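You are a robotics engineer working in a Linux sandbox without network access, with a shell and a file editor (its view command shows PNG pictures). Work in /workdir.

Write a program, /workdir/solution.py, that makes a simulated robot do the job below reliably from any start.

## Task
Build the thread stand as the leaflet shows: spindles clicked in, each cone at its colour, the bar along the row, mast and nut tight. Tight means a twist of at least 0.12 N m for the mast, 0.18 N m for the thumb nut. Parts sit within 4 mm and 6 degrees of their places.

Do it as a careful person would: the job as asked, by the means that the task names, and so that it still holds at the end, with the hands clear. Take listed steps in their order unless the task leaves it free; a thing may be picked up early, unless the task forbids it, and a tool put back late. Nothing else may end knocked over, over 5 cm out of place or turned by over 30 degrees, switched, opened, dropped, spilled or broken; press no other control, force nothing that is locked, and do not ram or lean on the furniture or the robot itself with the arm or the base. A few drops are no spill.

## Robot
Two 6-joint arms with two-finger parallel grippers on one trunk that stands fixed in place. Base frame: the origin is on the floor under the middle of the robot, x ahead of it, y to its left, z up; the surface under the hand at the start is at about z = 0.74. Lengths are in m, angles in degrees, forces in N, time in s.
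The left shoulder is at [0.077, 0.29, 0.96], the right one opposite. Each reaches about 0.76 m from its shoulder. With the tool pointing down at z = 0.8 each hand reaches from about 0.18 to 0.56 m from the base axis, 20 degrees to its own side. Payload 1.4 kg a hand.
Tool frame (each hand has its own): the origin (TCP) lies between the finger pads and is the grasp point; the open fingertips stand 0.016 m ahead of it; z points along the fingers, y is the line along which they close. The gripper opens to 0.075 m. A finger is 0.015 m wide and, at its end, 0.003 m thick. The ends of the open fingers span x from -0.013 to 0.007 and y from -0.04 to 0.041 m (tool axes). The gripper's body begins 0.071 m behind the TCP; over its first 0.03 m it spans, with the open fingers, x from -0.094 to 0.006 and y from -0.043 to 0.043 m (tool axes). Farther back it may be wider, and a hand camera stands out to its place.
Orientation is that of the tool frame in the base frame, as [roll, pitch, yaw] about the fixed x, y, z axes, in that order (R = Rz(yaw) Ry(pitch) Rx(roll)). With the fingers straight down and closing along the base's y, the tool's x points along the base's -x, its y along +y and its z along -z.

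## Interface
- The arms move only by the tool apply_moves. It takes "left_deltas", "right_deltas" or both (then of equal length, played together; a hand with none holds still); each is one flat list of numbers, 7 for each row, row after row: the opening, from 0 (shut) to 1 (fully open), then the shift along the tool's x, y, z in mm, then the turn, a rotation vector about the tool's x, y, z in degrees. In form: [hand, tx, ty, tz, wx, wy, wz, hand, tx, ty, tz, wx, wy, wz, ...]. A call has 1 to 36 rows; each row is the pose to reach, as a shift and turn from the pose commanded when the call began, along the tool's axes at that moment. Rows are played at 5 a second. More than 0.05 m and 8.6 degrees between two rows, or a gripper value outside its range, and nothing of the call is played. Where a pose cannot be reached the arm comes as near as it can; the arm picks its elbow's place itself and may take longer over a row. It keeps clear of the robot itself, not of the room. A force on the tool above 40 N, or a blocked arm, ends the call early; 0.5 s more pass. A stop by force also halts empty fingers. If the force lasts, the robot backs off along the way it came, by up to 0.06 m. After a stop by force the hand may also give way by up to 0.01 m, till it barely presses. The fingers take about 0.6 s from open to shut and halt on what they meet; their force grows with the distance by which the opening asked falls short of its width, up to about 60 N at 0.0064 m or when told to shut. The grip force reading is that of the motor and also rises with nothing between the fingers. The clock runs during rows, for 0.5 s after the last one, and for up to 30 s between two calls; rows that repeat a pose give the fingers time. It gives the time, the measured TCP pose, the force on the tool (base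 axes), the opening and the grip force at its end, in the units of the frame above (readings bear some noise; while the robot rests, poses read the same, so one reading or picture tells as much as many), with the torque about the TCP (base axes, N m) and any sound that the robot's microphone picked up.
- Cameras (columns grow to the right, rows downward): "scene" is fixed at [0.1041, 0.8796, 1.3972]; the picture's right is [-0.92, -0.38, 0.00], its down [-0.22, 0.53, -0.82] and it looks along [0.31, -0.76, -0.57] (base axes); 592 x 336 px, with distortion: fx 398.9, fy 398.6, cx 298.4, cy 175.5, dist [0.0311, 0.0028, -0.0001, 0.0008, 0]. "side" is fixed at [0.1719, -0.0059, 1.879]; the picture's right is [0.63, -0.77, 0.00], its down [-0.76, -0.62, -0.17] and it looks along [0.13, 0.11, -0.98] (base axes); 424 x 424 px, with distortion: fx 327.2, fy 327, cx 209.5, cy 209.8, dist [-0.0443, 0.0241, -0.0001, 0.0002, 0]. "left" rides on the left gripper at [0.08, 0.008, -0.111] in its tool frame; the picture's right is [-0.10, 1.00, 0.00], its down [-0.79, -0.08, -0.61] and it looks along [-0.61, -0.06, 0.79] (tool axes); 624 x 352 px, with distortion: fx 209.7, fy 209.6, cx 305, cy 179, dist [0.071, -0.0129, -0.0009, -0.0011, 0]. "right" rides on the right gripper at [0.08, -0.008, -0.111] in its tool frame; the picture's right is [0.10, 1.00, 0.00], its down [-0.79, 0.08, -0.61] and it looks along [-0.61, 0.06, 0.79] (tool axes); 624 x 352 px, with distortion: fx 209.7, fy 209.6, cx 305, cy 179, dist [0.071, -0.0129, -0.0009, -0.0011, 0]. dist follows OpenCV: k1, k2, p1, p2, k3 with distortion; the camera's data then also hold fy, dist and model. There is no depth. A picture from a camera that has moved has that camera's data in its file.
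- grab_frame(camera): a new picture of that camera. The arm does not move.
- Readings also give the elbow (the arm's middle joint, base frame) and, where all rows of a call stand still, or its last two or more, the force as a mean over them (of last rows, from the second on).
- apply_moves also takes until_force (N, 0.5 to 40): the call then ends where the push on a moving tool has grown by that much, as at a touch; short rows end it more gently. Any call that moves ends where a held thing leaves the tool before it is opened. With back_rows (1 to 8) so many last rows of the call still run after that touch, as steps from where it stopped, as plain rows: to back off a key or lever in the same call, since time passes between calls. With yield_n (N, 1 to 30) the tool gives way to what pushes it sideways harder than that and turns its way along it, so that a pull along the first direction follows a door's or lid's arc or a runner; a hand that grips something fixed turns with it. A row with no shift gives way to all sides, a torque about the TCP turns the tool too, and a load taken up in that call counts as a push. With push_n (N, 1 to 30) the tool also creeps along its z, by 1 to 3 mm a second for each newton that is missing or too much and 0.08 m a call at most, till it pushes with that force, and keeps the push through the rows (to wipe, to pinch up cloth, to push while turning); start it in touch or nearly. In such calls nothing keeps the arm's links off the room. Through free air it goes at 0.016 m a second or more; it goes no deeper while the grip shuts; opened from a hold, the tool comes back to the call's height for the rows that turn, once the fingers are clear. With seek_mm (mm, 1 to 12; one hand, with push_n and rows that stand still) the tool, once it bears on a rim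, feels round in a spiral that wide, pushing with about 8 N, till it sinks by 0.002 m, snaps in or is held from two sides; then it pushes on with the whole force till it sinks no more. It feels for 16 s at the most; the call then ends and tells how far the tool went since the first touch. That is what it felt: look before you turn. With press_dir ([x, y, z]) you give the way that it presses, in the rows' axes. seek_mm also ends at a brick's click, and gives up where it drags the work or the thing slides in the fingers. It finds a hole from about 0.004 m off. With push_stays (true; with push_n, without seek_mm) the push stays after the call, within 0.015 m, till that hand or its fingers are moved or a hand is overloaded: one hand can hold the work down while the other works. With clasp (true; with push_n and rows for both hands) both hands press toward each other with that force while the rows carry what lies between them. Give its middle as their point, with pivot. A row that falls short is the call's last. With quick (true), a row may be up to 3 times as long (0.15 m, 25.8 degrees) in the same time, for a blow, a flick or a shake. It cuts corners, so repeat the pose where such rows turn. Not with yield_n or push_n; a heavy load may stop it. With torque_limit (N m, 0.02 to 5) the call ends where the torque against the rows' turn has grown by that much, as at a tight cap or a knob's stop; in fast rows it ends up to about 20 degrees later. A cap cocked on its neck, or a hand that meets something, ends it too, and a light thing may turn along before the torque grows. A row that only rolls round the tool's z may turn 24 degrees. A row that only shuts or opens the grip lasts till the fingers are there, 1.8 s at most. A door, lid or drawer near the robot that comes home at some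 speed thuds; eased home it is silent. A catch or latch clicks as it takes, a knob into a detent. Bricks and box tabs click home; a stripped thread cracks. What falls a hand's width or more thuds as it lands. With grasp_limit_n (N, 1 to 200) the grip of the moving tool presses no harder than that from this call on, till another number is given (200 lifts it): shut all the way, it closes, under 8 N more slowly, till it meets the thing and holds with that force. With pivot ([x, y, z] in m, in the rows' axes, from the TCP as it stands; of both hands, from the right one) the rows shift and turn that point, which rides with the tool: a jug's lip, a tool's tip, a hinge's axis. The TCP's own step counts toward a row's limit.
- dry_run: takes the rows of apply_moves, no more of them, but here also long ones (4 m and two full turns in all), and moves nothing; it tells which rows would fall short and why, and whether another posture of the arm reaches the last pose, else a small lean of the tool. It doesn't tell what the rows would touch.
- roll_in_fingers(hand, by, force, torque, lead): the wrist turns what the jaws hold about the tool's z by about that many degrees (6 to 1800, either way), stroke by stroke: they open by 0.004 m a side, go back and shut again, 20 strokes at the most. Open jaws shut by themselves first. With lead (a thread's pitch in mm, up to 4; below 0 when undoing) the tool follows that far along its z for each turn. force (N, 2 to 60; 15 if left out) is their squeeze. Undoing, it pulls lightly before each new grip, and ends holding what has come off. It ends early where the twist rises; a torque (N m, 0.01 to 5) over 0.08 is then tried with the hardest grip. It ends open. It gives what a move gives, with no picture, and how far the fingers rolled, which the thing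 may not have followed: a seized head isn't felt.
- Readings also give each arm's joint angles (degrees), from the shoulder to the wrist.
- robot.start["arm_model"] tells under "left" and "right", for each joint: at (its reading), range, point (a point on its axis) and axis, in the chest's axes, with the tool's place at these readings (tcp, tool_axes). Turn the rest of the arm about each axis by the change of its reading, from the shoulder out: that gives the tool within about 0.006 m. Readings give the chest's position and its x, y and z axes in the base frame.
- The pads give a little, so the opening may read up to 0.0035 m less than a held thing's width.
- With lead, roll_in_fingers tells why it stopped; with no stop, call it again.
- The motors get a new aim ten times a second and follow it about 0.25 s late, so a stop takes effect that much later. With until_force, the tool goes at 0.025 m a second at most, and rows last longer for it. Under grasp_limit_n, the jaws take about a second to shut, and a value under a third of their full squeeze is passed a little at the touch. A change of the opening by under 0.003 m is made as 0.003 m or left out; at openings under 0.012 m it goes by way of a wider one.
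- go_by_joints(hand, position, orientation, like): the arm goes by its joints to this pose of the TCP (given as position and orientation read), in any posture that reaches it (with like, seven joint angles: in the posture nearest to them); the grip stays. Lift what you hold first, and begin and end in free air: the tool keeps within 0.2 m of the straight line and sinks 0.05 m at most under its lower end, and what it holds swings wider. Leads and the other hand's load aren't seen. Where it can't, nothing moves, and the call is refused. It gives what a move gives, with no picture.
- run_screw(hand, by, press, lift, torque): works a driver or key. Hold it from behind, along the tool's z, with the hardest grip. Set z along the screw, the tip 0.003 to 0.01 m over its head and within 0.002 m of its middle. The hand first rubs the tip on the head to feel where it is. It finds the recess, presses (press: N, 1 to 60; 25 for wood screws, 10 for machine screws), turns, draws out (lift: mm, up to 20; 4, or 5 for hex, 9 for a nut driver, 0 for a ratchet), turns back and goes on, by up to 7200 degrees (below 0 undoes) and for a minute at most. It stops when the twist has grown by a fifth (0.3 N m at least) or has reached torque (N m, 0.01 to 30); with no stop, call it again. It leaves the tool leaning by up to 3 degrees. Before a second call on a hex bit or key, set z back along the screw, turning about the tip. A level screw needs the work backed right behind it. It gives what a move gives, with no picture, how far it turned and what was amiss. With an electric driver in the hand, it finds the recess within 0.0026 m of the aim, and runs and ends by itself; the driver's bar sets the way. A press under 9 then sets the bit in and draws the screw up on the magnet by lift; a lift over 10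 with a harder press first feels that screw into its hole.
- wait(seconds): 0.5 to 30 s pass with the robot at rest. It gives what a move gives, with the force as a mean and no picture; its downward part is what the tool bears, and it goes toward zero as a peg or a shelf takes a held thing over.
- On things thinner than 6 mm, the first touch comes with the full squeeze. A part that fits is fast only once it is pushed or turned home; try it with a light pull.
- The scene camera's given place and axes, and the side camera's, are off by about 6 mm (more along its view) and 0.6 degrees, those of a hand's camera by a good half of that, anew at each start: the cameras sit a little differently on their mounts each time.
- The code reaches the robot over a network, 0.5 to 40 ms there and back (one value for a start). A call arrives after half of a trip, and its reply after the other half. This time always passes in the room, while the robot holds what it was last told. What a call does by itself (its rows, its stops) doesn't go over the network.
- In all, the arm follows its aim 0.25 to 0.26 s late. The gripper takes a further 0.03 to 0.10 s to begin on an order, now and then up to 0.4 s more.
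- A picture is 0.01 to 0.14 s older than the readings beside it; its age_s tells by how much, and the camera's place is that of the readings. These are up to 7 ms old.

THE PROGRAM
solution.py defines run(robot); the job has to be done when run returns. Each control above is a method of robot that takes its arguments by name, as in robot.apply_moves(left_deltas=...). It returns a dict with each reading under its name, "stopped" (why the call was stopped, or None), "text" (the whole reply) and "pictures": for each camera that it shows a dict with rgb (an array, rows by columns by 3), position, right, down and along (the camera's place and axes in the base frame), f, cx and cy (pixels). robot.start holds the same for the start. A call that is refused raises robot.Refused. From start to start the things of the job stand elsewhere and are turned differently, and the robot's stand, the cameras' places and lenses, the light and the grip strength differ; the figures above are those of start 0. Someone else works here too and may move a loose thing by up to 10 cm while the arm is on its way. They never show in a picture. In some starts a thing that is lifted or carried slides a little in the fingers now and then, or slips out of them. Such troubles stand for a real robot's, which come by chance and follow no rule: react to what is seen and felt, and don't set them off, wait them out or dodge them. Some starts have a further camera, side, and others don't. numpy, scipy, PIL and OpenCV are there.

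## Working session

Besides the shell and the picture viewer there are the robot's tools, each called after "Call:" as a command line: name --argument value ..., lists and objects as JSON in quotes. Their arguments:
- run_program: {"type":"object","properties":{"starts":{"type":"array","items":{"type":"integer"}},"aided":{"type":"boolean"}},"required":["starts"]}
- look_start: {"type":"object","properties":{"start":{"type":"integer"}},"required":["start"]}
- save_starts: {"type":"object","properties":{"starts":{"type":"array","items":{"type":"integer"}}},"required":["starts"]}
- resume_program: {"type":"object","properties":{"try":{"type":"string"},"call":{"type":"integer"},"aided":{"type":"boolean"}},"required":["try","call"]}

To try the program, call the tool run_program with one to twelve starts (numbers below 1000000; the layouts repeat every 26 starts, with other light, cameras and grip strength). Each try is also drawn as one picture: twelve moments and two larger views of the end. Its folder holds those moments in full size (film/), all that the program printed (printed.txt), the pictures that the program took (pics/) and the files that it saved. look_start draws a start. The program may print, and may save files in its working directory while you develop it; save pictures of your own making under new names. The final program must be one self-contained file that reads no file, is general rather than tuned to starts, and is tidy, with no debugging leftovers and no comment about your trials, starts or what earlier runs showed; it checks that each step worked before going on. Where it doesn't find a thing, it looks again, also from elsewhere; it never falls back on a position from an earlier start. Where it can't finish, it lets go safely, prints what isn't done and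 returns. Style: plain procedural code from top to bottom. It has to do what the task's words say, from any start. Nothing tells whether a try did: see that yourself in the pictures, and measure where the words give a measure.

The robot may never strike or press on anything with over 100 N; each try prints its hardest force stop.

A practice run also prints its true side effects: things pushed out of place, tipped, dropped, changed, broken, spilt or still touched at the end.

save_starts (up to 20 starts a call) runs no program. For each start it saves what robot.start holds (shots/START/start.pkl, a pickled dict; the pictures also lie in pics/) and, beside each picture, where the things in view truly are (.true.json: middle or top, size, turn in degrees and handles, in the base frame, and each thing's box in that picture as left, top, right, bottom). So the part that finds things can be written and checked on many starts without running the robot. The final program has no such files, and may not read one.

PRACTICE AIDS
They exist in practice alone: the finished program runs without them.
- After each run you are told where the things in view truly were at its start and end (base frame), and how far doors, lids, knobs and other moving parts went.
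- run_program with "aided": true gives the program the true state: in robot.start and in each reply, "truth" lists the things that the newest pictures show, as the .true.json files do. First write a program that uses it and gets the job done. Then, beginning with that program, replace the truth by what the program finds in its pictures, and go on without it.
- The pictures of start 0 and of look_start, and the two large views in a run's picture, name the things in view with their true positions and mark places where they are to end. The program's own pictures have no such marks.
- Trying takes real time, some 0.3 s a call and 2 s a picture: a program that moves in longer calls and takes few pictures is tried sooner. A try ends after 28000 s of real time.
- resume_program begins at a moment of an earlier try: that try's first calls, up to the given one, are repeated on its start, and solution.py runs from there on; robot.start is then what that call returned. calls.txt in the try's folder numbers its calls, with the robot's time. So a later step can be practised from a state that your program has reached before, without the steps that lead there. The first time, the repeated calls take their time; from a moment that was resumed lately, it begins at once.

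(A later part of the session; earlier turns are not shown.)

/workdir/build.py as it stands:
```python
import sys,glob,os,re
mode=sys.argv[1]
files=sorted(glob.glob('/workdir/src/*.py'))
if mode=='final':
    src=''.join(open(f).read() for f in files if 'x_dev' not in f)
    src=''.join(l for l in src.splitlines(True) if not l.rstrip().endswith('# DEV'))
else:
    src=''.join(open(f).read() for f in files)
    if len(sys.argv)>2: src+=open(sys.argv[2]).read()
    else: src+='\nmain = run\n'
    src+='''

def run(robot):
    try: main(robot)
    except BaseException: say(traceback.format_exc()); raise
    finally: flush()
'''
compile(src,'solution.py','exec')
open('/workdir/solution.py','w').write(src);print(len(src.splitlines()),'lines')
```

```bash
cd /workdir; cat src/f_find.py
```

```text
# ---------------------------------------------------------------- finding things on the table

CELL = 3 * MM
GRID = np.stack(np.meshgrid(np.arange(0.12, 0.82, CELL), np.arange(-0.66, 0.716, CELL), indexing='ij'), -1)
TABLE_COLOUR = np.array([0.78, 0.89, 1.0])
# Each paint's redness and yellowness, their spread, and its least and greatest brightness.
PAINTS = {'table': (-0.038, -0.06, 0.04, 0.5, 1.7), 'grey': (0.002, 0.014, 0.04, 0.56, 3), 'dark': (0, 0, 0.06, 0, 0.62),
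          'wood': (0.095, 0.16, 0.07, 0.3, 3), 'brass': (0.085, 0.25, 0.1, 0.3, 3), 'yellow': (0.085, 0.33, 0.11, 0.4, 3),
          'orange': (0.28, 0.29, 0.13, 0.4, 3), 'teal': (-0.27, -0.11, 0.14, 0.2, 3), 'purple': (0.125, -0.14, 0.09, 0.2, 3)}


def disc(inner, outer):
    return lambda x, y: (np.hypot(x, y) >= inner) & (np.hypot(x, y) <= outer)


def oblong(length, width, hollow=None, at=(0, 0)):
    def covers(x, y):
        beyond = np.maximum(np.abs(x - at[0]) - length, np.abs(y - at[1]) - width)
        return (beyond <= 0) & (beyond >= -(hollow or np.inf))
    return covers


# What shows where a thing stands: paint, height, region (mm), and how much it counts, below 0 for its absence.
STENCILS = {
    'base': [('grey', 12, oblong(172, 44), 1), ('grey', 12, oblong(200, 70, 14), -1)] + [
        (colour, 12, oblong(22, 10, at=(x, -39)), 1) for colour, x in zip(COLOURS, (-140, -56, 56, 140))],
    'rack': [('wood', 22, oblong(113, 28), 1), ('wood', 4, oblong(113, 28), 1), ('wood', 22, oblong(127, 42, 10), -1),
             ('free', 0, oblong(135, 50, 14), 1)],
    'bar': [('grey', 8, oblong(156, 7), 2), ('grey', 8, oblong(170, 22, 10), -2), ('free', 0, oblong(170, 40, 12), 1)],
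    'leaflet': [('grey', 4, oblong(210, 25, at=(0, 25)), 1), ('free', 0, oblong(210, 15, at=(0, 15)), -1),
                ('free', 0, oblong(210, 12, at=(0, -12)), 1)],
    'dish': [('dark', 4, disc(0, 31), 1), ('dark', 4, disc(36, 44), -1), ('free', 0, disc(38, 48), 1)],
    'adapter': [('grey', 42, disc(4, 13), 1), ('grey', 22, disc(0, 14), 1), ('grey', 4, disc(0, 16), 1),
                ('free', 0, disc(0, 14), -1), ('free', 0, disc(26, 36), 3)],
    'cone': [('colour', 22, disc(0, 27), 1), ('colour', 90, disc(14, 24), 1), ('free', 0, disc(38, 50), 0.5)],
    'nut': [('brass', 12, disc(3, 11), 1), ('brass', 4, disc(0, 10), 1), ('free', 0, disc(18, 28), 2)]}
# Heights (mm) at which fallen parts are sought, and the paints by which they show.
LEVELS = np.arange(4, 101, 6)
SIGNS = {'dish': ['dark'], 'adapter': ['grey', 'thin'], 'cone': ['colour'], 'bar': ['grey', 'thin'], 'nut': ['brass']}


def rays_through(view, pixels):
    """The directions in the room in which a picture's pixels look."""
    rays = cv2.undistortPoints(((pixels - view.arm.centre) / view.arm.focal).reshape(-1, 1, 2), np.eye(3), view.arm.dist)[:, 0]
    return np.c_[rays, np.ones(len(rays))] @ frame(view.arm.camera, view.stances)[1].T


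def open_pixels(view, known=()):
    """1 where the hand does not cover a picture; with known things, only where it shows the table and none of them."""
    eye, axes, _ = frame(view.arm.camera, view.stances)
    half = view.stances[view.arm.name].width / 2
    hand = np.array([(x, side * (y + half), z) for side in (1, -1) for x, y, z in (
        (0.009, 0.007, 0.02), (0.009, 0.036, -0.058), (-0.09, 0.036, -0.058))])
    hand = project(view.arm, (hand - view.arm.camera.place) @ view.arm.camera.R)
    shapes = [(shape.corners @ R.T + p - eye) @ axes for thing in known for p, R, _ in [frame(thing)] for shape in SOLIDS[thing.kind]]
    mask = np.ones(view.rgb.shape[:2], np.float32)
    if known:
        rays = rays_through(view, np.indices(mask.shape)[::-1, ::8, ::8].transpose(1, 2, 0))
        ground = eye + rays * (TABLE - eye[2]) / np.minimum(rays[:, 2:], -0.01)
        mask = cv2.resize(np.float32(inside_table(ground) > 0.02).reshape(mask[::8, ::8].shape), mask.shape[::-1]).round()
    for corners in [np.vstack([hand, hand + [0, 300]])] + [project(view.arm, seen) for seen in shapes if seen[:, 2].min() > 0.03]:
        cv2.fillConvexPoly(mask, cv2.convexHull(corners.round().astype(np.int32)), 0)
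    return cv2.erode(mask, np.ones((5, 5))) if known else mask


def table_pixels(view, height, known=()):
    """Where the cells of the grid at a height lie in a picture, and how much that picture counts for each."""
    eye, axes, _ = frame(view.arm.camera, view.stances)
    coarse = GRID[1::3, 1::3]
    seen = (np.dstack([coarse, np.full(coarse.shape[:2], TABLE + height * MM)]) - eye) @ axes
    pixels, weight = (cv2.resize(values.astype(np.float32), None, fx=3, fy=3)
                      for values in (project(view.arm, seen), (seen[..., 2] > 0.05) / (seen ** 2).sum(2)))
    return pixels, cv2.remap(open_pixels(view, known), pixels, None, cv2.INTER_NEAREST) * weight


def balance(arm, views):
    """Sets a camera's gains so that the table gets its standard colour."""
    middle = (np.abs(GRID - [0.42, 0]) < [0.2, 0.45]).all(2)
    colours = []
    for view in views:
        pixels, weight = table_pixels(view, 0)
        colours.append(sample(view.rgb, pixels)[middle & (weight > 0)].astype(float))
    colours = np.vstack(colours)
    hues = colours / (colours.sum(1, keepdims=True) + 1)
    arm.gain = TABLE_COLOUR / np.median(colours[np.abs(hues - np.median(hues, 0)).max(1) < 0.015], 0)


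def likeness(image, paint):
    """How much each pixel looks like a paint; thin is whatever stands out from its surroundings."""
    soft = cv2.GaussianBlur(image, (0, 0), 0.6)
    if paint == 'thin':
        ground = cv2.medianBlur(np.clip(image * 120, 0, 255).astype(np.uint8), 27) / np.float32(120)
        return np.clip(np.linalg.norm(soft - ground, axis=2) / 0.2 - 0.2, 0, 1)
    redness, yellowness, spread, darkest, brightest = PAINTS[paint]
    r, g, b = np.moveaxis(soft, 2, 0)
    total, bright = r + g + b + 0.15, np.maximum(np.maximum(r, g), b)
    off = (((r - g) / total - redness) ** 2 + (((r + g) / 2 - b) / total - yellowness) ** 2) / spread ** 2
    return (np.exp(-off * off) * np.clip(np.minimum(bright - darkest, brightest - bright) / 0.12 + 0.5, 0, 1)).astype(np.float32)


def chart(views, known=()):
    """Gives a function that maps, for a paint and a height, how far the pictures agree that the paint is there.

    A cell is free where any picture shows the bare table in it. Known things are left out of the pictures.
    """
    @lru_cache(1)
    def painted(paint):
        return [likeness(image_of(view), paint) for view in views]

    @lru_cache(None)
    def shown(paint, height):
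        free, total, weights = 0, 0, 12 if known else 1
        for view, image in zip(views, painted('table' if paint == 'free' else paint)):
            pixels, weight = table_pixels(view, 0 if paint == 'free' else height, known)
            share = sample(image, pixels)
            free, total, weights = np.maximum(free, (weight > 0) * share), total + weight * share, weights + weight
        return free if paint == 'free' else total / weights
    return shown


def table_edges(free):
    """The lines that bound the largest patch of bare table."""
    bare = cv2.morphologyEx((free > 0.8).astype(np.uint8), cv2.MORPH_OPEN, np.ones((9, 9), np.uint8))
    _, labels = cv2.connectedComponents(bare)
    return ConvexHull(GRID[labels == np.bincount(labels[bare > 0]).argmax()]).equations


def inside_table(points):
    """How far points are from the table's nearest edge."""
    return -(points[..., :2] @ world.table[:, :2].T + world.table[:, 2]).max(-1)


def match(maps, stencil, colour, lift, yaws):
    """For each cell, how well a stencil fits there, and at which of these yaws."""
    x, y = np.mgrid[-74:75, -74:75] * CELL / MM
    scores, best_yaws = np.zeros((2, *GRID.shape[:2]), np.float32)
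    for yaw in yaws:
        score = 1
        for paint, height, region, weight in stencil:
            kernel = region(x * np.cos(yaw) + y * np.sin(yaw), y * np.cos(yaw) - x * np.sin(yaw)).astype(np.float32)
            kernel = kernel[np.ix_(*(np.abs(x[:, 0]) <= np.abs(axis[kernel > 0]).max() for axis in (x, y)))]
            shown = maps(colour if paint == 'colour' else paint, height + lift)
            share = cv2.filter2D(shown, -1, kernel / kernel.sum(), borderType=cv2.BORDER_CONSTANT)
            score = score * np.clip(share if weight > 0 else 1 - share, 0.03, 1) ** abs(weight)
        scores, best_yaws = np.maximum(scores, score), np.where(score > scores, yaw, best_yaws)
    return scores ** (1 / len(stencil)), best_yaws


def gaps_over(things, height):
    """How far each cell of the grid at a height is from the nearest of these things."""
    cells = np.dstack([GRID, np.full(GRID.shape[:2], TABLE + height * MM)])
    return reduce(np.minimum, (gaps_to(thing, cells, np.array(0.0)) for thing in things), np.ones(GRID.shape[:2]))


def spot(maps, kind, colour=None, count=1, known=(), lifts=(0,)):
    """The best fitting places for standing things of a kind, where no known ones are; each has a score."""
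    yaws = np.arange(-180, 0, 3.0) * DEG if kind in ('rack', 'bar') else np.zeros(1)
    yaws = np.arange(-135, -44, 3.0) * DEG if kind in ('base', 'leaflet') else yaws
    scores, yaws = np.swapaxes([match(maps, STENCILS[kind], colour, lift, yaws) for lift in lifts], 0, 1)
    for score, lift in zip(scores, lifts):
        score[gaps_over(known, lift + 14) < 12 * MM] = 0
    found = []
    for _ in range(count):
        best = np.unravel_index(scores.argmax(), scores.shape)
        thing = make_thing(kind, [*GRID[best[1:]], TABLE + lifts[best[0]] * MM], posed(yaws[best], 0), colour=colour)
        thing.score = scores[best]
        scores[:, np.linalg.norm(GRID - thing.place[:2], axis=2) < 0.04] = 0
        found.append(thing)
    return found


def news(maps, first_maps, paint, size):
    """For each cell at each level, how much more of a paint there is than at first, in patches of about a size."""
    more = np.array([maps(paint, level) - 0.8 * cv2.dilate(first_maps(paint, level), np.ones((3, 3))) for level in LEVELS])
    near, wide = (gaussian_filter(more.clip(0), (0, spread / CELL, spread / CELL)) for spread in (size / 4, size * 1.5))
    return np.moveaxis(near - 0.7 * wide, 0, 2)


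def spot_patches(maps, first_maps, like, paint, count):
    """The poses in which a part covers the most of what is new, found by drawing and varying poses at random."""
    beads, draw, found, tries = LOAD_BEADS[like.kind], world.random, [], 20000
    volume, own = news(maps, first_maps, paint, beads[0, 3]), beads[:, :3] - BOUNDS[like.kind].mean(0)
    origin, cell = np.r_[GRID[0, 0], TABLE + LEVELS[0] * MM], np.array([CELL, CELL, (LEVELS[1] - LEVELS[0]) * MM])
    for _ in range(count):
        odds = (volume.clip(1e-3).astype(float) ** 4 * (LEVELS < 66)).ravel()
        middles = origin + cell * np.column_stack(np.unravel_index(draw.choice(odds.size, tries, p=odds / odds.sum()), volume.shape))
        tilts = draw.choice([0, 90, 90] if like.kind in HOLDS else [0], tries) + draw.normal(0, 12, tries) * draw.random(tries)
        yaws = draw.uniform(0, 2 * np.pi, (2, tries))
        axes = turn(above(yaws[0])) @ turn(np.outer(tilts * DEG, [0, 1, 0])) @ turn(above(yaws[1]))
        for spread in (1, 0.7, 0.5, 0.3, 0.2, 0):
            points = middles[:, None] + own @ np.swapaxes(axes, 1, 2)
            values = map_coordinates(volume, ((points - origin) / cell).T, order=1, mode='nearest')
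            lowest = points[..., 2].min(1) - TABLE
            scores = values.mean(0) - 0.5 * values.std(0) - 30 * (3 * MM - lowest).clip(0) - 8 * (lowest - beads[0, 3] - 0.02).clip(0)
            best = np.argsort(-scores)[:150].repeat(20)
            middles = middles[best] + spread * draw.normal(0, 3 * MM, (len(best), 3))
            middles += spread * axes[best, :, np.ptp(own, axis=0).argmax()] * draw.normal(0, 0.15 * np.ptp(own), (len(best), 1))
            axes = turn(spread * draw.normal(0, 4 * DEG, (len(best), 3))) @ axes[best]
        found.append(centred(like, middles[0], axes[0]))
        found[-1].score = scores.max()  # DEV
        volume[cKDTree(points[best[0], :, :2]).query(GRID)[0] < 0.012 + beads[0, 3]] = 0
    return found


def grain_of(view):
    """For each pixel: how clearly lines show in it, twice their angle, how dark it is and whether it is uncovered."""
    image = cv2.GaussianBlur(image_of(view), (0, 0), 0.7)
    slope = cv2.Sobel(image, -1, 1, 0) + 1j * cv2.Sobel(image, -1, 0, 1)
    grain = -gaussian_filter((slope ** 2).sum(2), 2) / (gaussian_filter((np.abs(slope) ** 2).sum(2), 2) + 0.05)
    return np.dstack([np.abs(grain), np.angle(grain), gaussian_filter(likeness(image, 'dark'), 2), open_pixels(view)])


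def streaks(views):
    """Gives a function that tells, for each piece of each of many lines, how far the pictures show a line there, and darkness."""
    pictures = [(view.arm, *frame(view.arm.camera, view.stances)[:2],
                 np.pad((40 * grain_of(view)).round().astype(np.int8), [(1, 1), (1, 1), (0, 0)])) for view in views]

    def shown(points):
        total, weights = 0, 12
        for arm, eye, axes, grain in pictures:
            seen = ((points - eye) @ axes).astype(np.float32)
            pixels = project(arm, seen)
            at = ((pixels[:, 1:] + pixels[:, :-1]) / 2 + 1.5).astype(int).clip(0, np.array(grain.shape[1::-1]) - 1)
            clear, angle, dark, uncovered = np.moveaxis(grain[at[..., 1], at[..., 0]], 2, 0) / np.float32(40)
            along = np.cos(angle - 2 * np.angle(np.diff(pixels @ [1, 1j]))).clip(0) ** 6
            weight = uncovered * (seen[:, 1:, 2] > 0.05) / ((seen[:, 1:] ** 2).sum(2) + 0.03)
            total, weights = total + weight * [clear * along, dark], weights + weight
        return total / weights
    return shown


def draw_rods(view, count):
    """Points and directions of rods that lie, lean or stand so as to explain the lines in a picture."""
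    draw, grain, eye = world.random, grain_of(view), frame(view.arm.camera, view.stances)[0]
    odds = (grain[..., 0].astype(float) ** 4 * open_pixels(view, things_of('leaflet') + things_of('cone')) + 1e-9).ravel()
    rows, columns = np.unravel_index(draw.choice(odds.size, count, p=odds / odds.sum()), grain.shape[:2])
    angles, rays = grain[rows, columns, 1] / 2, rays_through(view, np.c_[columns, rows])
    across = np.cross(rays, rays_through(view, np.c_[columns + np.cos(angles), rows + np.sin(angles)]))
    level = unit(np.cross(across, UP))
    points = eye + rays * ((TABLE + 4 * MM + 0.06 * draw.random(count) ** 2 - eye[2]) / np.minimum(rays[:, 2], -0.01))[:, None]
    return points, unit(level * draw.choice([1, -1], (count, 1)) + unit(np.cross(across, level)) * 0.15 * draw.standard_cauchy((count, 1)))


def spot_rods(views, like, count):
    """The poses in which a rod explains the most lines that were not there at first, found by drawing and varying them."""
    draw, now, at_first, found = world.random, streaks(views), streaks(world.first_views), []
    stations = np.linspace(-0.43, 0.43, 8)[:, None] * np.ptp(CORNERS[like.kind])

    def rate(middles, ways, thoroughly=True):
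        points = middles[:, None] + ways[:, None] * stations
        lines, dark = now(points) - (0.6 * at_first(points) if thoroughly else 0)
        gaps = np.min([gaps_to(thing, points, np.array(0.012 * (thing.kind == 'leaflet'))) for thing in world.things], 0)
        lowest, head = points[..., 2].min(1) - TABLE, (dark[:, -1] - dark[:, :-2].mean(1)) * (like.kind == 'mast')
        return (lines.mean(1) - 0.5 * lines.std(1) + 0.4 * head - 0.4 * (1 - gaps / (3 * MM)).clip(0, 1).mean(1)
                - 30 * (3 * MM - lowest).clip(0) - 8 * (lowest - 0.045).clip(0))

    seeds = []
    for view in views:
        middles, ways = draw_rods(view, 8000)
        middles += ways * draw.uniform(-1, 1, (len(ways), 1)) * stations[-1]
        best = np.argsort(-rate(middles, ways, False))[:500]
        seeds.append((middles[best], ways[best]))
    seeds = [np.vstack(values) for values in zip(*seeds)]
    scores = rate(*seeds)
    for _ in range(count):
        best = np.argsort(-scores)[:200]
        middles, ways = seeds[0][best], seeds[1][best]
        for spread in (1, 1, 0.7, 0.5, 0.3, 0.2):
            middles, ways = middles.repeat(20, 0), ways.repeat(20, 0)
            middles += spread * (draw.normal(0, 3 * MM, ways.shape) + ways * draw.normal(0, 0.3 * stations[-1], (len(ways), 1)))
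            ways = unit(ways + spread * draw.normal(0, 4 * DEG, ways.shape))
            rates = rate(middles, ways)
            best = np.argsort(-rates)[:100]
            middles, ways = middles[best], ways[best]
        found.append(centred(like, middles[0], posed(np.arctan2(ways[0, 1], ways[0, 0]), np.arccos(ways[0, 2]))))
        found[-1].score = rates.max()  # DEV
        axis = np.linspace(middles[0] + ways[0] * stations[0] * 2, middles[0] + ways[0] * stations[-1] * 2, 30)
        scores[(cKDTree(axis).query(seeds[0])[0] < 0.03) & (np.abs(seeds[1] @ ways[0]) > 0.9)] = -1
    return found


def spot_fallen(views, like, count):
    """Guesses of where a missing part has got to."""
    if like.kind in RODS:
        return spot_rods(views, like, count + 1)
    maps = chart(views, [thing for thing in world.things if thing.kind in PARTS or thing.kind == 'leaflet'])
    return [guess for paint in SIGNS[like.kind]
            for guess in spot_patches(maps, chart(world.first_views), like, like.colour or paint, count)]
```

```bash
cd /workdir; (echo; echo "SALT = 3; KINDS = ['mast','spindle','cone','bar','nut']"; cat m_fall.py) > m_tmp.py; python3 build.py dev m_tmp.py; cp -r src old/src_053; df -h /workdir | tail -1; du -sh runs
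```

```text
2709 lines
/dev/vda        252G  8.3G   73G  11% /
6.6G	runs
```

Call:
run_program --starts '[104,105,106,107,108,109,110,111,112,113,114,115]'

```text
start 104: the program ran to its end; ended at 2871 s after 1184 calls; force stops 0; side effects: ts cone1 was dropped, not set down; ts bar was dropped, not set down; ts mast was dropped, not set down; ts nut was dropped, not set down; picture: runs/053_start104/film.png
truly, at the start (base frame, m): thread stand base middle [0.384, 0.077, 0.755], turned -89.0 degrees; cone dish middle [0.319, -0.189, 0.747], turned -45.0 degrees; cone adapter middle [0.617, 0.405, 0.761], turned -10.0 degrees; yellow thread cone middle [0.514, 0.336, 0.796], turned -94.0 degrees; cone dish middle [0.327, -0.311, 0.747], turned 8.0 degrees; cone adapter middle [0.575, 0.149, 0.761], turned -63.0 degrees; orange thread cone middle [0.363, 0.384, 0.796], turned -158.0 degrees; cone dish middle [0.563, -0.374, 0.747], turned -29.0 degrees; cone adapter middle [0.506, 0.075, 0.761], turned -171.0 degrees; teal thread cone middle [0.464, 0.522, 0.796], turned 143.0 degrees; cone dish middle [0.461, -0.219, 0.747], turned 4.0 degrees; cone adapter middle [0.517, 0.245, 0.761], turned -70.0 degrees; purple thread cone middle [0.317, 0.474, 0.796], turned -9.0 degrees; thread guide bar middle [0.269, 0.115, 0.758], turned -87.0 degrees; spindle middle [0.565, -0.007, 0.799], turned -80.0 degrees; spindle middle [0.572, -0.051, 0.799], turned -80.0 degrees
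truly, at the end (base frame, m): thread stand base middle [0.383, 0.077, 0.755], turned -89.0 degrees; cone dish middle [0.387, 0.133, 0.781], turned -47.0 degrees; cone adapter middle [0.617, 0.405, 0.761], turned -10.0 degrees; yellow thread cone middle [0.516, 0.336, 0.796], turned -96.0 degrees; cone dish middle [0.327, -0.311, 0.747], turned 8.0 degrees; cone adapter middle [0.387, 0.133, 0.809], turned -112.0 degrees; orange thread cone middle [0.387, 0.135, 0.833], turned -123.0 degrees; cone dish middle [0.563, -0.374, 0.747], turned -29.0 degrees; cone adapter middle [0.478, 0.082, 0.761], turned -163.0 degrees; teal thread cone middle [0.464, 0.522, 0.796], turned 143.0 degrees; cone dish middle [0.461, -0.219, 0.747], turned 4.0 degrees; cone adapter middle [0.517, 0.245, 0.761], turned -70.0 degrees; purple thread cone middle [0.317, 0.474, 0.796], turned -9.0 degrees; thread guide bar middle [0.389, 0.078, 0.974], turned -89.0 degrees; spindle middle [0.387, 0.133, 0.806], turned 107.0 degrees; spindle middle [0.573, -0.051, 0.799], turned -81.0 degrees

start 105: the program ran to its end; ended at 3182 s after 1213 calls; force stops 0; side effects: none; picture: runs/053_start105/film.png
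truly, at the start (base frame, m): thread stand base middle [0.42, 0.034, 0.755], turned -95.0 degrees; cone dish middle [0.612, -0.39, 0.747], turned -3.0 degrees; cone adapter middle [0.49, 0.332, 0.761], turned 42.0 degrees; yellow thread cone middle [0.413, 0.294, 0.796], turned -100.0 degrees; cone dish middle [0.452, -0.289, 0.747], turned 85.0 degrees; cone adapter middle [0.559, 0.234, 0.761], turned 79.0 degrees; orange thread cone middle [0.3, 0.273, 0.796], turned -170.0 degrees; cone dish middle [0.292, -0.207, 0.747], turned -73.0 degrees; cone adapter middle [0.571, 0.159, 0.761], turned -15.0 degrees; teal thread cone middle [0.453, 0.437, 0.796], turned -162.0 degrees; cone dish middle [0.296, -0.322, 0.747], turned -163.0 degrees; cone adapter middle [0.537, -0.014, 0.761], turned -90.0 degrees; purple thread cone middle [0.317, 0.444, 0.796], turned -152.0 degrees; thread guide bar middle [0.294, 0.025, 0.758], turned -78.0 degrees; spindle middle [0.545, -0.088, 0.799], turned -88.0 degrees; spindle middle [0.547, -0.133, 0.799], turned -88.0 degrees
truly, at the end (base frame, m): thread stand base middle [0.421, 0.034, 0.755], turned -95.0 degrees; cone dish middle [0.612, -0.39, 0.747], turned -3.0 degrees; cone adapter middle [0.49, 0.332, 0.761], turned 42.0 degrees; yellow thread cone middle [0.413, 0.294, 0.796], turned -100.0 degrees; cone dish middle [0.452, -0.289, 0.747], turned 85.0 degrees; orange thread cone middle [0.43, 0.091, 0.833], turned 159.0 degrees; cone dish middle [0.431, 0.09, 0.781], turned -79.0 degrees; cone adapter middle [0.575, 0.159, 0.761], turned -14.0 degrees; teal thread cone middle [0.453, 0.437, 0.796], turned -162.0 degrees; cone dish middle [0.296, -0.322, 0.747], turned -163.0 degrees; cone adapter middle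 [0.537, -0.014, 0.761], turned -90.0 degrees; purple thread cone middle [0.317, 0.444, 0.796], turned -152.0 degrees; thread guide bar middle [0.426, 0.033, 0.974], turned -95.0 degrees; spindle middle [0.431, 0.09, 0.806], turned 18.0 degrees; spindle middle [0.547, -0.132, 0.799], turned -88.0 degrees; spindle middle [0.548, -0.176, 0.799], turned -88.0 degrees

start 106: the program ran to its end; ended at 2120 s after 744 calls; force stops 0; side effects: none; picture: runs/053_start106/film.png
truly, at the start (base frame, m): thread stand base middle [0.413, 0.072, 0.755], turned -90.0 degrees; cone dish middle [0.711, -0.237, 0.747], turned 98.0 degrees; cone adapter middle [0.521, 0.217, 0.761], turned -155.0 degrees; yellow thread cone middle [0.269, 0.219, 0.796], turned -99.0 degrees; cone dish middle [0.304, -0.27, 0.747], turned -174.0 degrees; cone adapter middle [0.578, 0.339, 0.761], turned 180.0 degrees; orange thread cone middle [0.395, 0.371, 0.796], turned -19.0 degrees; cone dish middle [0.395, -0.182, 0.747], turned -173.0 degrees; cone adapter middle [0.54, 0.136, 0.761], turned 98.0 degrees; teal thread cone middle [0.533, 0.526, 0.796], turned 35.0 degrees; cone dish middle [0.536, -0.361, 0.747], turned 123.0 degrees; cone adapter middle [0.612, -0.254, 0.761], turned -175.0 degrees; purple thread cone middle [0.387, 0.562, 0.796], turned -146.0 degrees; thread guide bar middle [0.268, -0.011, 0.758], turned -91.0 degrees; spindle middle [0.525, 0.035, 0.799], turned -80.0 degrees; spindle middle [0.533, -0.01, 0.799], turned -80.0 degrees
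truly, at the end (base frame, m): thread stand base middle [0.414, 0.072, 0.755], turned -90.0 degrees; cone dish middle [0.711, -0.237, 0.747], turned 98.0 degrees; cone adapter middle [0.521, 0.217, 0.761], turned -155.0 degrees; yellow thread cone middle [0.269, 0.219, 0.796], turned -99.0 degrees; cone dish middle [0.304, -0.27, 0.747], turned -174.0 degrees; cone adapter middle [0.578, 0.339, 0.761], turned 180.0 degrees; orange thread cone middle [0.395, 0.371, 0.796], turned -19.0 degrees; cone dish middle [0.395, -0.182, 0.747], turned -173.0 degrees; cone adapter middle [0.54, 0.136, 0.761], turned 98.0 degrees; teal thread cone middle [0.533, 0.526, 0.796], turned 35.0 degrees; cone dish middle [0.536, -0.361, 0.747], turned 123.0 degrees; cone adapter middle [0.612, -0.254, 0.761], turned -175.0 degrees; purple thread cone middle [0.387, 0.562, 0.796], turned -146.0 degrees; thread guide bar middle [0.232, -0.01, 0.749], turned -89.0 degrees; spindle middle [0.344, 0.099, 0.746], turned 158.0 degrees; spindle middle [0.533, -0.01, 0.799], turned -80.0 degrees

start 107: the program ran to its end; ended at 1887 s after 753 calls; force stops 0; side effects: none; picture: runs/053_start107/film.png
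truly, at the start (base frame, m): thread stand base middle [0.354, 0.019, 0.755], turned -89.0 degrees; cone dish middle [0.225, -0.225, 0.747], turned -151.0 degrees; cone adapter middle [0.481, 0.11, 0.761], turned -133.0 degrees; yellow thread cone middle [0.328, 0.272, 0.796], turned -94.0 degrees; cone dish middle [0.295, -0.4, 0.747], turned -11.0 degrees; cone adapter middle [0.567, 0.169, 0.761], turned -53.0 degrees; orange thread cone middle [0.357, 0.362, 0.796], turned 129.0 degrees; cone dish middle [0.345, -0.289, 0.747], turned 31.0 degrees; cone adapter middle [0.502, 0.181, 0.761], turned -134.0 degrees; teal thread cone middle [0.424, 0.469, 0.796], turned 14.0 degrees; cone dish middle [0.488, -0.311, 0.747], turned 9.0 degrees; cone adapter middle [0.585, 0.261, 0.761], turned -145.0 degrees; purple thread cone middle [0.22, 0.392, 0.796], turned 20.0 degrees; thread guide bar middle [0.246, 0.036, 0.758], turned -94.0 degrees; spindle middle [0.507, 0.014, 0.799], turned -95.0 degrees; spindle middle [0.503, -0.031, 0.799], turned -95.0 degrees
truly, at the end (base frame, m): thread stand base middle [0.354, 0.019, 0.755], turned -89.0 degrees; cone dish middle [0.225, -0.225, 0.747], turned -151.0 degrees; cone adapter middle [0.481, 0.11, 0.761], turned -133.0 degrees; yellow thread cone middle [0.328, 0.272, 0.796], turned -94.0 degrees; cone dish middle [0.295, -0.4, 0.747], turned -11.0 degrees; cone adapter middle [0.567, 0.169, 0.761], turned -53.0 degrees; orange thread cone middle [0.357, 0.362, 0.796], turned 129.0 degrees; cone dish middle [0.345, -0.289, 0.747], turned 31.0 degrees; cone adapter middle [0.502, 0.181, 0.761], turned -134.0 degrees; teal thread cone middle [0.426, 0.469, 0.796], turned 14.0 degrees; cone dish middle [0.36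, -0.121, 0.781], turned 45.0 degrees; cone adapter middle [0.36, -0.12, 0.809], turned 166.0 degrees; purple thread cone middle [0.359, -0.12, 0.833], turned -38.0 degrees; thread guide bar middle [0.244, 0.015, 0.758], turned -100.0 degrees; spindle middle [0.507, 0.014, 0.799], turned -95.0 degrees; spindle middle [0.503, -0.031, 0.799], turned -95.0 degrees

start 108: the program ran to its end; ended at 2577 s after 996 calls; force stops 0; side effects: none; picture: runs/053_start108/film.png
truly, at the start (base frame, m): thread stand base middle [0.395, 0.112, 0.755], turned -86.0 degrees; cone dish middle [0.303, -0.152, 0.747], turned -14.0 degrees; cone adapter middle [0.563, 0.102, 0.761], turned 110.0 degrees; yellow thread cone middle [0.494, 0.411, 0.796], turned -76.0 degrees; cone dish middle [0.372, -0.299, 0.747], turned -166.0 degrees; cone adapter middle [0.519, 0.298, 0.761], turned 50.0 degrees; orange thread cone middle [0.253, 0.313, 0.796], turned 11.0 degrees; cone dish middle [0.421, -0.154, 0.747], turned -55.0 degrees; cone adapter middle [0.61, 0.036, 0.761], turned 142.0 degrees; teal thread cone middle [0.407, 0.55, 0.796], turned 178.0 degrees; cone dish middle [0.527, -0.32, 0.747], turned 174.0 degrees; cone adapter middle [0.625, 0.289, 0.761], turned 48.0 degrees; purple thread cone middle [0.27, 0.422, 0.796], turned -132.0 degrees; thread guide bar middle [0.257, 0.089, 0.758], turned -95.0 degrees; spindle middle [0.527, -0.039, 0.799], turned -72.0 degrees; spindle middle [0.541, -0.082, 0.799], turned -72.0 degrees
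truly, at the end (base frame, m): thread stand base middle [0.395, 0.112, 0.755], turned -86.0 degrees; cone dish middle [0.303, -0.152, 0.747], turned -14.0 degrees; cone adapter middle [0.563, 0.102, 0.761], turned 110.0 degrees; yellow thread cone middle [0.494, 0.411, 0.796], turned -76.0 degrees; cone dish middle [0.372, -0.299, 0.747], turned -166.0 degrees; cone adapter middle [0.519, 0.298, 0.761], turned 50.0 degrees; orange thread cone middle [0.253, 0.313, 0.796], turned 11.0 degrees; cone dish middle [0.421, -0.154, 0.747], turned -55.0 degrees; cone adapter middle [0.61, 0.036, 0.761], turned 142.0 degrees; teal thread cone middle [0.407, 0.55, 0.796], turned 178.0 degrees; cone dish middle [0.527, -0.32, 0.747], turned 174.0 degrees; cone adapter middle [0.625, 0.289, 0.761], turned 48.0 degrees; purple thread cone middle [0.303, 0.47, 0.796], turned -132.0 degrees; thread guide bar middle [0.399, 0.112, 0.974], turned -86.0 degrees; spindle middle [0.315, -0.007, 0.746], turned -1.0 degrees; spindle middle [0.541, -0.082, 0.799], turned -73.0 degrees

start 109: the program ran to its end; ended at 3067 s after 1369 calls; force stops 0; side effects: none; picture: runs/053_start109/film.png
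truly, at the start (base frame, m): thread stand base middle [0.413, 0.025, 0.755], turned -90.0 degrees; cone dish middle [0.343, -0.268, 0.747], turned -109.0 degrees; cone adapter middle [0.611, 0.17, 0.761], turned -145.0 degrees; yellow thread cone middle [0.514, 0.263, 0.796], turned -43.0 degrees; cone dish middle [0.441, -0.216, 0.747], turned -175.0 degrees; cone adapter middle [0.316, 0.485, 0.761], turned 89.0 degrees; orange thread cone middle [0.304, 0.244, 0.796], turned -133.0 degrees; cone dish middle [0.48, -0.459, 0.747], turned -80.0 degrees; cone adapter middle [0.594, 0.057, 0.761], turned -130.0 degrees; teal thread cone middle [0.523, 0.412, 0.796], turned -3.0 degrees; cone dish middle [0.273, -0.413, 0.747], turned 61.0 degrees; cone adapter middle [0.548, 0.176, 0.761], turned -176.0 degrees; purple thread cone middle [0.314, 0.355, 0.796], turned 109.0 degrees; thread guide bar middle [0.277, 0.024, 0.758], turned -103.0 degrees; spindle middle [0.538, -0.102, 0.799], turned -79.0 degrees; spindle middle [0.546, -0.146, 0.799], turned -79.0 degrees
truly, at the end (base frame, m): thread stand base middle [0.413, 0.025, 0.755], turned -90.0 degrees; cone dish middle [0.419, 0.081, 0.781], turned -117.0 degrees; cone adapter middle [0.611, 0.17, 0.761], turned -145.0 degrees; yellow thread cone middle [0.514, 0.263, 0.796], turned -43.0 degrees; cone dish middle [0.441, -0.216, 0.747], turned -175.0 degrees; cone adapter middle [0.418, 0.081, 0.809], turned -31.0 degrees; orange thread cone middle [0.419, 0.08, 0.834], turned 81.0 degrees; cone dish middle [0.48, -0.459, 0.747], turned -80.0 degrees; cone adapter middle [0.594, 0.057, 0.761], turned -130.0 degrees; teal thread cone middle [0.523, 0.412, 0.796], turned -3.0 degrees; cone dish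 middle [0.273, -0.413, 0.747], turned 61.0 degrees; cone adapter middle [0.548, 0.176, 0.761], turned -176.0 degrees; purple thread cone middle [0.314, 0.355, 0.796], turned 109.0 degrees; thread guide bar middle [0.418, 0.026, 0.974], turned -89.0 degrees; spindle middle [0.418, 0.081, 0.806], turned -98.0 degrees; spindle middle [0.546, -0.147, 0.799], turned -79.0 degrees

start 110: the program ran to its end; ended at 3043 s after 1157 calls; force stops 0; side effects: none; picture: runs/053_start110/film.png
truly, at the start (base frame, m): thread stand base middle [0.411, 0.041, 0.755], turned -99.0 degrees; cone dish middle [0.286, -0.266, 0.747], turned 93.0 degrees; cone adapter middle [0.556, 0.237, 0.761], turned -69.0 degrees; yellow thread cone middle [0.348, 0.312, 0.796], turned -111.0 degrees; cone dish middle [0.294, -0.416, 0.747], turned 51.0 degrees; cone adapter middle [0.607, 0.127, 0.761], turned 132.0 degrees; orange thread cone middle [0.25, 0.275, 0.796], turned 55.0 degrees; cone dish middle [0.404, -0.241, 0.747], turned 88.0 degrees; cone adapter middle [0.531, 0.097, 0.761], turned -158.0 degrees; teal thread cone middle [0.423, 0.398, 0.796], turned -177.0 degrees; cone dish middle [0.444, -0.427, 0.747], turned -170.0 degrees; cone adapter middle [0.569, 0.007, 0.761], turned 133.0 degrees; purple thread cone middle [0.41, 0.499, 0.796], turned -105.0 degrees; thread guide bar middle [0.285, 0.003, 0.758], turned -85.0 degrees; spindle middle [0.541, -0.074, 0.799], turned -83.0 degrees; spindle middle [0.546, -0.119, 0.799], turned -83.0 degrees
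truly, at the end (base frame, m): thread stand base middle [0.411, 0.041, 0.755], turned -99.0 degrees; cone dish middle [0.286, -0.266, 0.747], turned 93.0 degrees; cone adapter middle [0.556, 0.237, 0.761], turned -69.0 degrees; yellow thread cone middle [0.348, 0.312, 0.796], turned -111.0 degrees; cone dish middle [0.294, -0.416, 0.747], turned 51.0 degrees; cone adapter middle [0.607, 0.127, 0.761], turned 132.0 degrees; orange thread cone middle [0.25, 0.275, 0.796], turned 55.0 degrees; cone dish middle [0.404, -0.241, 0.747], turned 88.0 degrees; cone adapter middle [0.531, 0.097, 0.761], turned -158.0 degrees; teal thread cone middle [0.423, 0.398, 0.796], turned -177.0 degrees; cone dish middle [0.423, -0.444, 0.747], turned 179.0 degrees; cone adapter middle [0.569, 0.007, 0.761], turned 133.0 degrees; purple thread cone middle [0.41, 0.499, 0.796], turned -105.0 degrees; thread guide bar middle [0.415, 0.04, 0.974], turned -99.0 degrees; spindle middle [0.571, -0.072, 0.799], turned -117.0 degrees; spindle middle [0.57, -0.117, 0.799], turned -104.0 degrees

start 111: the program ran to its end; ended at 2827 s after 1105 calls; force stops 0; side effects: none; picture: runs/053_start111/film.png
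truly, at the start (base frame, m): thread stand base middle [0.413, 0.075, 0.755], turned -90.0 degrees; cone dish middle [0.428, -0.172, 0.747], turned -85.0 degrees; cone adapter middle [0.612, 0.139, 0.761], turned -169.0 degrees; yellow thread cone middle [0.397, 0.307, 0.796], turned -88.0 degrees; cone dish middle [0.389, -0.387, 0.747], turned -27.0 degrees; cone adapter middle [0.54, 0.093, 0.761], turned -96.0 degrees; orange thread cone middle [0.299, 0.302, 0.796], turned -9.0 degrees; cone dish middle [0.282, -0.147, 0.747], turned 10.0 degrees; cone adapter middle [0.591, 0.265, 0.761], turned 88.0 degrees; teal thread cone middle [0.439, 0.437, 0.796], turned -170.0 degrees; cone dish middle [0.377, -0.273, 0.747], turned -61.0 degrees; cone adapter middle [0.519, 0.175, 0.761], turned -114.0 degrees; purple thread cone middle [0.293, 0.453, 0.796], turned 48.0 degrees; thread guide bar middle [0.315, 0.084, 0.758], turned -86.0 degrees; spindle middle [0.554, 0.011, 0.799], turned -95.0 degrees; spindle middle [0.551, -0.034, 0.799], turned -95.0 degrees
truly, at the end (base frame, m): thread stand base middle [0.413, 0.075, 0.755], turned -90.0 degrees; cone dish middle [0.418, 0.019, 0.781], turned -35.0 degrees; cone adapter middle [0.612, 0.139, 0.761], turned -169.0 degrees; yellow thread cone middle [0.397, 0.307, 0.796], turned -88.0 degrees; cone dish middle [0.389, -0.387, 0.747], turned -27.0 degrees; cone adapter middle [0.418, 0.019, 0.809], turned -90.0 degrees; orange thread cone middle [0.299, 0.302, 0.796], turned -9.0 degrees; cone dish middle [0.282, -0.147, 0.747], turned 10.0 degrees; cone adapter middle [0.591, 0.265, 0.761], turned 88.0 degrees; teal thread cone middle [0.417, 0.021, 0.833], turned 121.0 degrees; cone dish middle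 [0.377, -0.273, 0.747], turned -61.0 degrees; cone adapter middle [0.519, 0.175, 0.761], turned -114.0 degrees; purple thread cone middle [0.293, 0.453, 0.796], turned 48.0 degrees; thread guide bar middle [0.354, 0.018, 0.749], turned -90.0 degrees; spindle middle [0.554, 0.011, 0.799], turned -95.0 degrees; spindle middle [0.55, -0.034, 0.799], turned -95.0 degrees

start 112: the program ran to its end; ended at 2738 s after 1165 calls; force stops 0; side effects: none; picture: runs/053_start112/film.png
truly, at the start (base frame, m): thread stand base middle [0.354, -0.039, 0.755], turned -95.0 degrees; cone dish middle [0.231, -0.25, 0.747], turned 9.0 degrees; cone adapter middle [0.486, 0.102, 0.761], turned -32.0 degrees; yellow thread cone middle [0.368, 0.233, 0.796], turned 61.0 degrees; cone dish middle [0.274, -0.443, 0.747], turned 176.0 degrees; cone adapter middle [0.282, 0.236, 0.761], turned 16.0 degrees; orange thread cone middle [0.194, 0.223, 0.796], turned 41.0 degrees; cone dish middle [0.431, -0.499, 0.747], turned 78.0 degrees; cone adapter middle [0.578, 0.14, 0.761], turned -154.0 degrees; teal thread cone middle [0.469, 0.42, 0.796], turned 129.0 degrees; cone dish middle [0.448, -0.355, 0.747], turned -173.0 degrees; cone adapter middle [0.353, 0.31, 0.761], turned 8.0 degrees; purple thread cone middle [0.219, 0.381, 0.796], turned -11.0 degrees; thread guide bar middle [0.219, -0.017, 0.758], turned -99.0 degrees; spindle middle [0.503, -0.095, 0.799], turned -100.0 degrees; spindle middle [0.495, -0.139, 0.799], turned -100.0 degrees
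truly, at the end (base frame, m): thread stand base middle [0.354, -0.039, 0.755], turned -95.0 degrees; cone dish middle [0.231, -0.25, 0.747], turned 9.0 degrees; yellow thread cone middle [0.369, 0.101, 0.833], turned 41.0 degrees; cone dish middle [0.274, -0.443, 0.747], turned 176.0 degrees; cone adapter middle [0.282, 0.236, 0.761], turned 16.0 degrees; orange thread cone middle [0.194, 0.223, 0.796], turned 41.0 degrees; cone dish middle [0.37, 0.1, 0.781], turned 152.0 degrees; cone adapter middle [0.578, 0.14, 0.761], turned -154.0 degrees; teal thread cone middle [0.469, 0.42, 0.796], turned 129.0 degrees; cone dish middle [0.384, -0.377, 0.747], turned -173.0 degrees; cone adapter middle [0.353, 0.31, 0.761], turned 8.0 degrees; purple thread cone middle [0.219, 0.381, 0.796], turned -11.0 degrees; thread guide bar middle [0.358, -0.039, 0.974], turned -95.0 degrees; spindle middle [0.502, -0.095, 0.799], turned -100.0 degrees; spindle middle [0.494, -0.139, 0.799], turned -100.0 degrees; spindle middle [0.486, -0.183, 0.799], turned -100.0 degrees

start 113: the program ran to its end; ended at 2276 s after 1121 calls; force stops 0; side effects: none; picture: runs/053_start113/film.png
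truly, at the start (base frame, m): thread stand base middle [0.4, 0.043, 0.755], turned -91.0 degrees; cone dish middle [0.277, -0.171, 0.747], turned 169.0 degrees; cone adapter middle [0.581, 0.355, 0.761], turned 12.0 degrees; yellow thread cone middle [0.408, 0.353, 0.796], turned -75.0 degrees; cone dish middle [0.42, -0.231, 0.747], turned -108.0 degrees; cone adapter middle [0.556, 0.186, 0.761], turned 148.0 degrees; orange thread cone middle [0.291, 0.284, 0.796], turned 165.0 degrees; cone dish middle [0.307, -0.363, 0.747], turned -84.0 degrees; cone adapter middle [0.5, 0.119, 0.761], turned -33.0 degrees; teal thread cone middle [0.468, 0.495, 0.796], turned -43.0 degrees; cone dish middle [0.411, -0.383, 0.747], turned -125.0 degrees; cone adapter middle [0.57, 0.057, 0.761], turned -124.0 degrees; purple thread cone middle [0.369, 0.496, 0.796], turned 156.0 degrees; thread guide bar middle [0.302, 0.073, 0.758], turned -94.0 degrees; spindle middle [0.568, -0.013, 0.799], turned -91.0 degrees; spindle middle [0.567, -0.058, 0.799], turned -91.0 degrees
truly, at the end (base frame, m): thread stand base middle [0.4, 0.043, 0.755], turned -91.0 degrees; cone dish middle [0.406, 0.183, 0.781], turned -142.0 degrees; cone adapter middle [0.581, 0.355, 0.761], turned 12.0 degrees; yellow thread cone middle [0.405, 0.181, 0.833], turned -140.0 degrees; cone dish middle [0.42, -0.231, 0.747], turned -108.0 degrees; cone adapter middle [0.622, 0.109, 0.761], turned -30.0 degrees; orange thread cone middle [0.291, 0.284, 0.796], turned 165.0 degrees; cone dish middle [0.307, -0.363, 0.747], turned -84.0 degrees; cone adapter middle [0.406, 0.183, 0.809], turned -37.0 degrees; teal thread cone middle [0.468, 0.495, 0.796], turned -43.0 degrees; cone dish middle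 [0.411, -0.383, 0.747], turned -125.0 degrees; cone adapter middle [0.57, 0.057, 0.761], turned -124.0 degrees; purple thread cone middle [0.369, 0.496, 0.796], turned 156.0 degrees; thread guide bar middle [0.302, 0.073, 0.758], turned -94.0 degrees; spindle middle [0.568, -0.014, 0.799], turned -91.0 degrees; spindle middle [0.567, -0.059, 0.799], turned -91.0 degrees

start 114: the program ran to its end; ended at 1888 s after 761 calls; force stops 0; side effects: none; picture: runs/053_start114/film.png
truly, at the start (base frame, m): thread stand base middle [0.403, -0.015, 0.755], turned -84.0 degrees; cone dish middle [0.317, -0.366, 0.747], turned -151.0 degrees; cone adapter middle [0.527, 0.062, 0.761], turned 154.0 degrees; yellow thread cone middle [0.432, 0.305, 0.796], turned -159.0 degrees; cone dish middle [0.433, -0.267, 0.747], turned -137.0 degrees; cone adapter middle [0.344, 0.222, 0.761], turned -45.0 degrees; orange thread cone middle [0.268, 0.219, 0.796], turned -176.0 degrees; cone dish middle [0.314, -0.484, 0.747], turned -99.0 degrees; cone adapter middle [0.505, -0.032, 0.761], turned 84.0 degrees; teal thread cone middle [0.527, 0.405, 0.796], turned -145.0 degrees; cone dish middle [0.511, -0.467, 0.747], turned 90.0 degrees; cone adapter middle [0.232, -0.121, 0.761], turned -173.0 degrees; purple thread cone middle [0.32, 0.433, 0.796], turned -4.0 degrees; thread guide bar middle [0.29, -0.03, 0.758], turned -90.0 degrees; spindle middle [0.541, -0.133, 0.799], turned -72.0 degrees; spindle middle [0.554, -0.176, 0.799], turned -72.0 degrees
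truly, at the end (base frame, m): thread stand base middle [0.403, -0.015, 0.755], turned -84.0 degrees; cone dish middle [0.317, -0.366, 0.747], turned -151.0 degrees; cone adapter middle [0.527, 0.062, 0.761], turned 154.0 degrees; yellow thread cone middle [0.432, 0.305, 0.796], turned -159.0 degrees; cone dish middle [0.422, -0.154, 0.781], turned -121.0 degrees; cone adapter middle [0.344, 0.222, 0.761], turned -45.0 degrees; orange thread cone middle [0.268, 0.219, 0.796], turned -176.0 degrees; cone dish middle [0.314, -0.484, 0.747], turned -99.0 degrees; cone adapter middle [0.421, -0.154, 0.809], turned 67.0 degrees; teal thread cone middle [0.527, 0.405, 0.796], turned -145.0 degrees; cone dish middle [0.511, -0.467, 0.747], turned 90.0 degrees; cone adapter middle [0.232, -0.121, 0.761], turned -173.0 degrees; purple thread cone middle [0.422, -0.154, 0.834], turned -104.0 degrees; thread guide bar middle [0.34, -0.04, 0.744], turned -85.0 degrees; spindle middle [0.422, -0.154, 0.806], turned -114.0 degrees; spindle middle [0.554, -0.176, 0.799], turned -73.0 degrees

start 115: the program ran to its end; ended at 2598 s after 943 calls; force stops 0; side effects: ts nut on the floor; picture: runs/053_start115/film.png
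truly, at the start (base frame, m): thread stand base middle [0.389, -0.042, 0.755], turned -94.0 degrees; cone dish middle [0.261, -0.256, 0.747], turned -92.0 degrees; cone adapter middle [0.517, 0.053, 0.761], turned 139.0 degrees; yellow thread cone middle [0.429, 0.235, 0.796], turned -83.0 degrees; cone dish middle [0.322, -0.416, 0.747], turned -171.0 degrees; cone adapter middle [0.599, -0.159, 0.761], turned 135.0 degrees; orange thread cone middle [0.273, 0.207, 0.796], turned -29.0 degrees; cone dish middle [0.401, -0.307, 0.747], turned 53.0 degrees; cone adapter middle [0.489, 0.147, 0.761], turned 122.0 degrees; teal thread cone middle [0.459, 0.336, 0.796], turned 39.0 degrees; cone dish middle [0.444, -0.416, 0.747], turned -21.0 degrees; cone adapter middle [0.592, 0.028, 0.761], turned -20.0 degrees; purple thread cone middle [0.313, 0.36, 0.796], turned -7.0 degrees; thread guide bar middle [0.278, -0.042, 0.758], turned -89.0 degrees; spindle middle [0.521, -0.062, 0.799], turned -92.0 degrees; spindle middle [0.519, -0.107, 0.799], turned -92.0 degrees
truly, at the end (base frame, m): thread stand base middle [0.389, -0.042, 0.755], turned -94.0 degrees; cone dish middle [0.398, 0.013, 0.781], turned -92.0 degrees; cone adapter middle [0.397, 0.014, 0.809], turned 96.0 degrees; yellow thread cone middle [0.429, 0.235, 0.796], turned -83.0 degrees; cone dish middle [0.322, -0.416, 0.747], turned -171.0 degrees; cone adapter middle [0.599, -0.159, 0.761], turned 135.0 degrees; orange thread cone middle [0.397, 0.015, 0.833], turned -28.0 degrees; cone dish middle [0.401, -0.307, 0.747], turned 53.0 degrees; cone adapter middle [0.489, 0.147, 0.761], turned 122.0 degrees; teal thread cone middle [0.459, 0.336, 0.796], turned 39.0 degrees; cone dish middle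 [0.444, -0.416, 0.747], turned -21.0 degrees; cone adapter middle [0.592, 0.028, 0.761], turned -20.0 degrees; purple thread cone middle [0.313, 0.36, 0.796], turned -7.0 degrees; thread guide bar middle [0.394, -0.042, 0.974], turned -94.0 degrees; spindle middle [0.398, 0.014, 0.806], turned 14.0 degrees; spindle middle [0.519, -0.107, 0.799], turned -92.0 degrees
```

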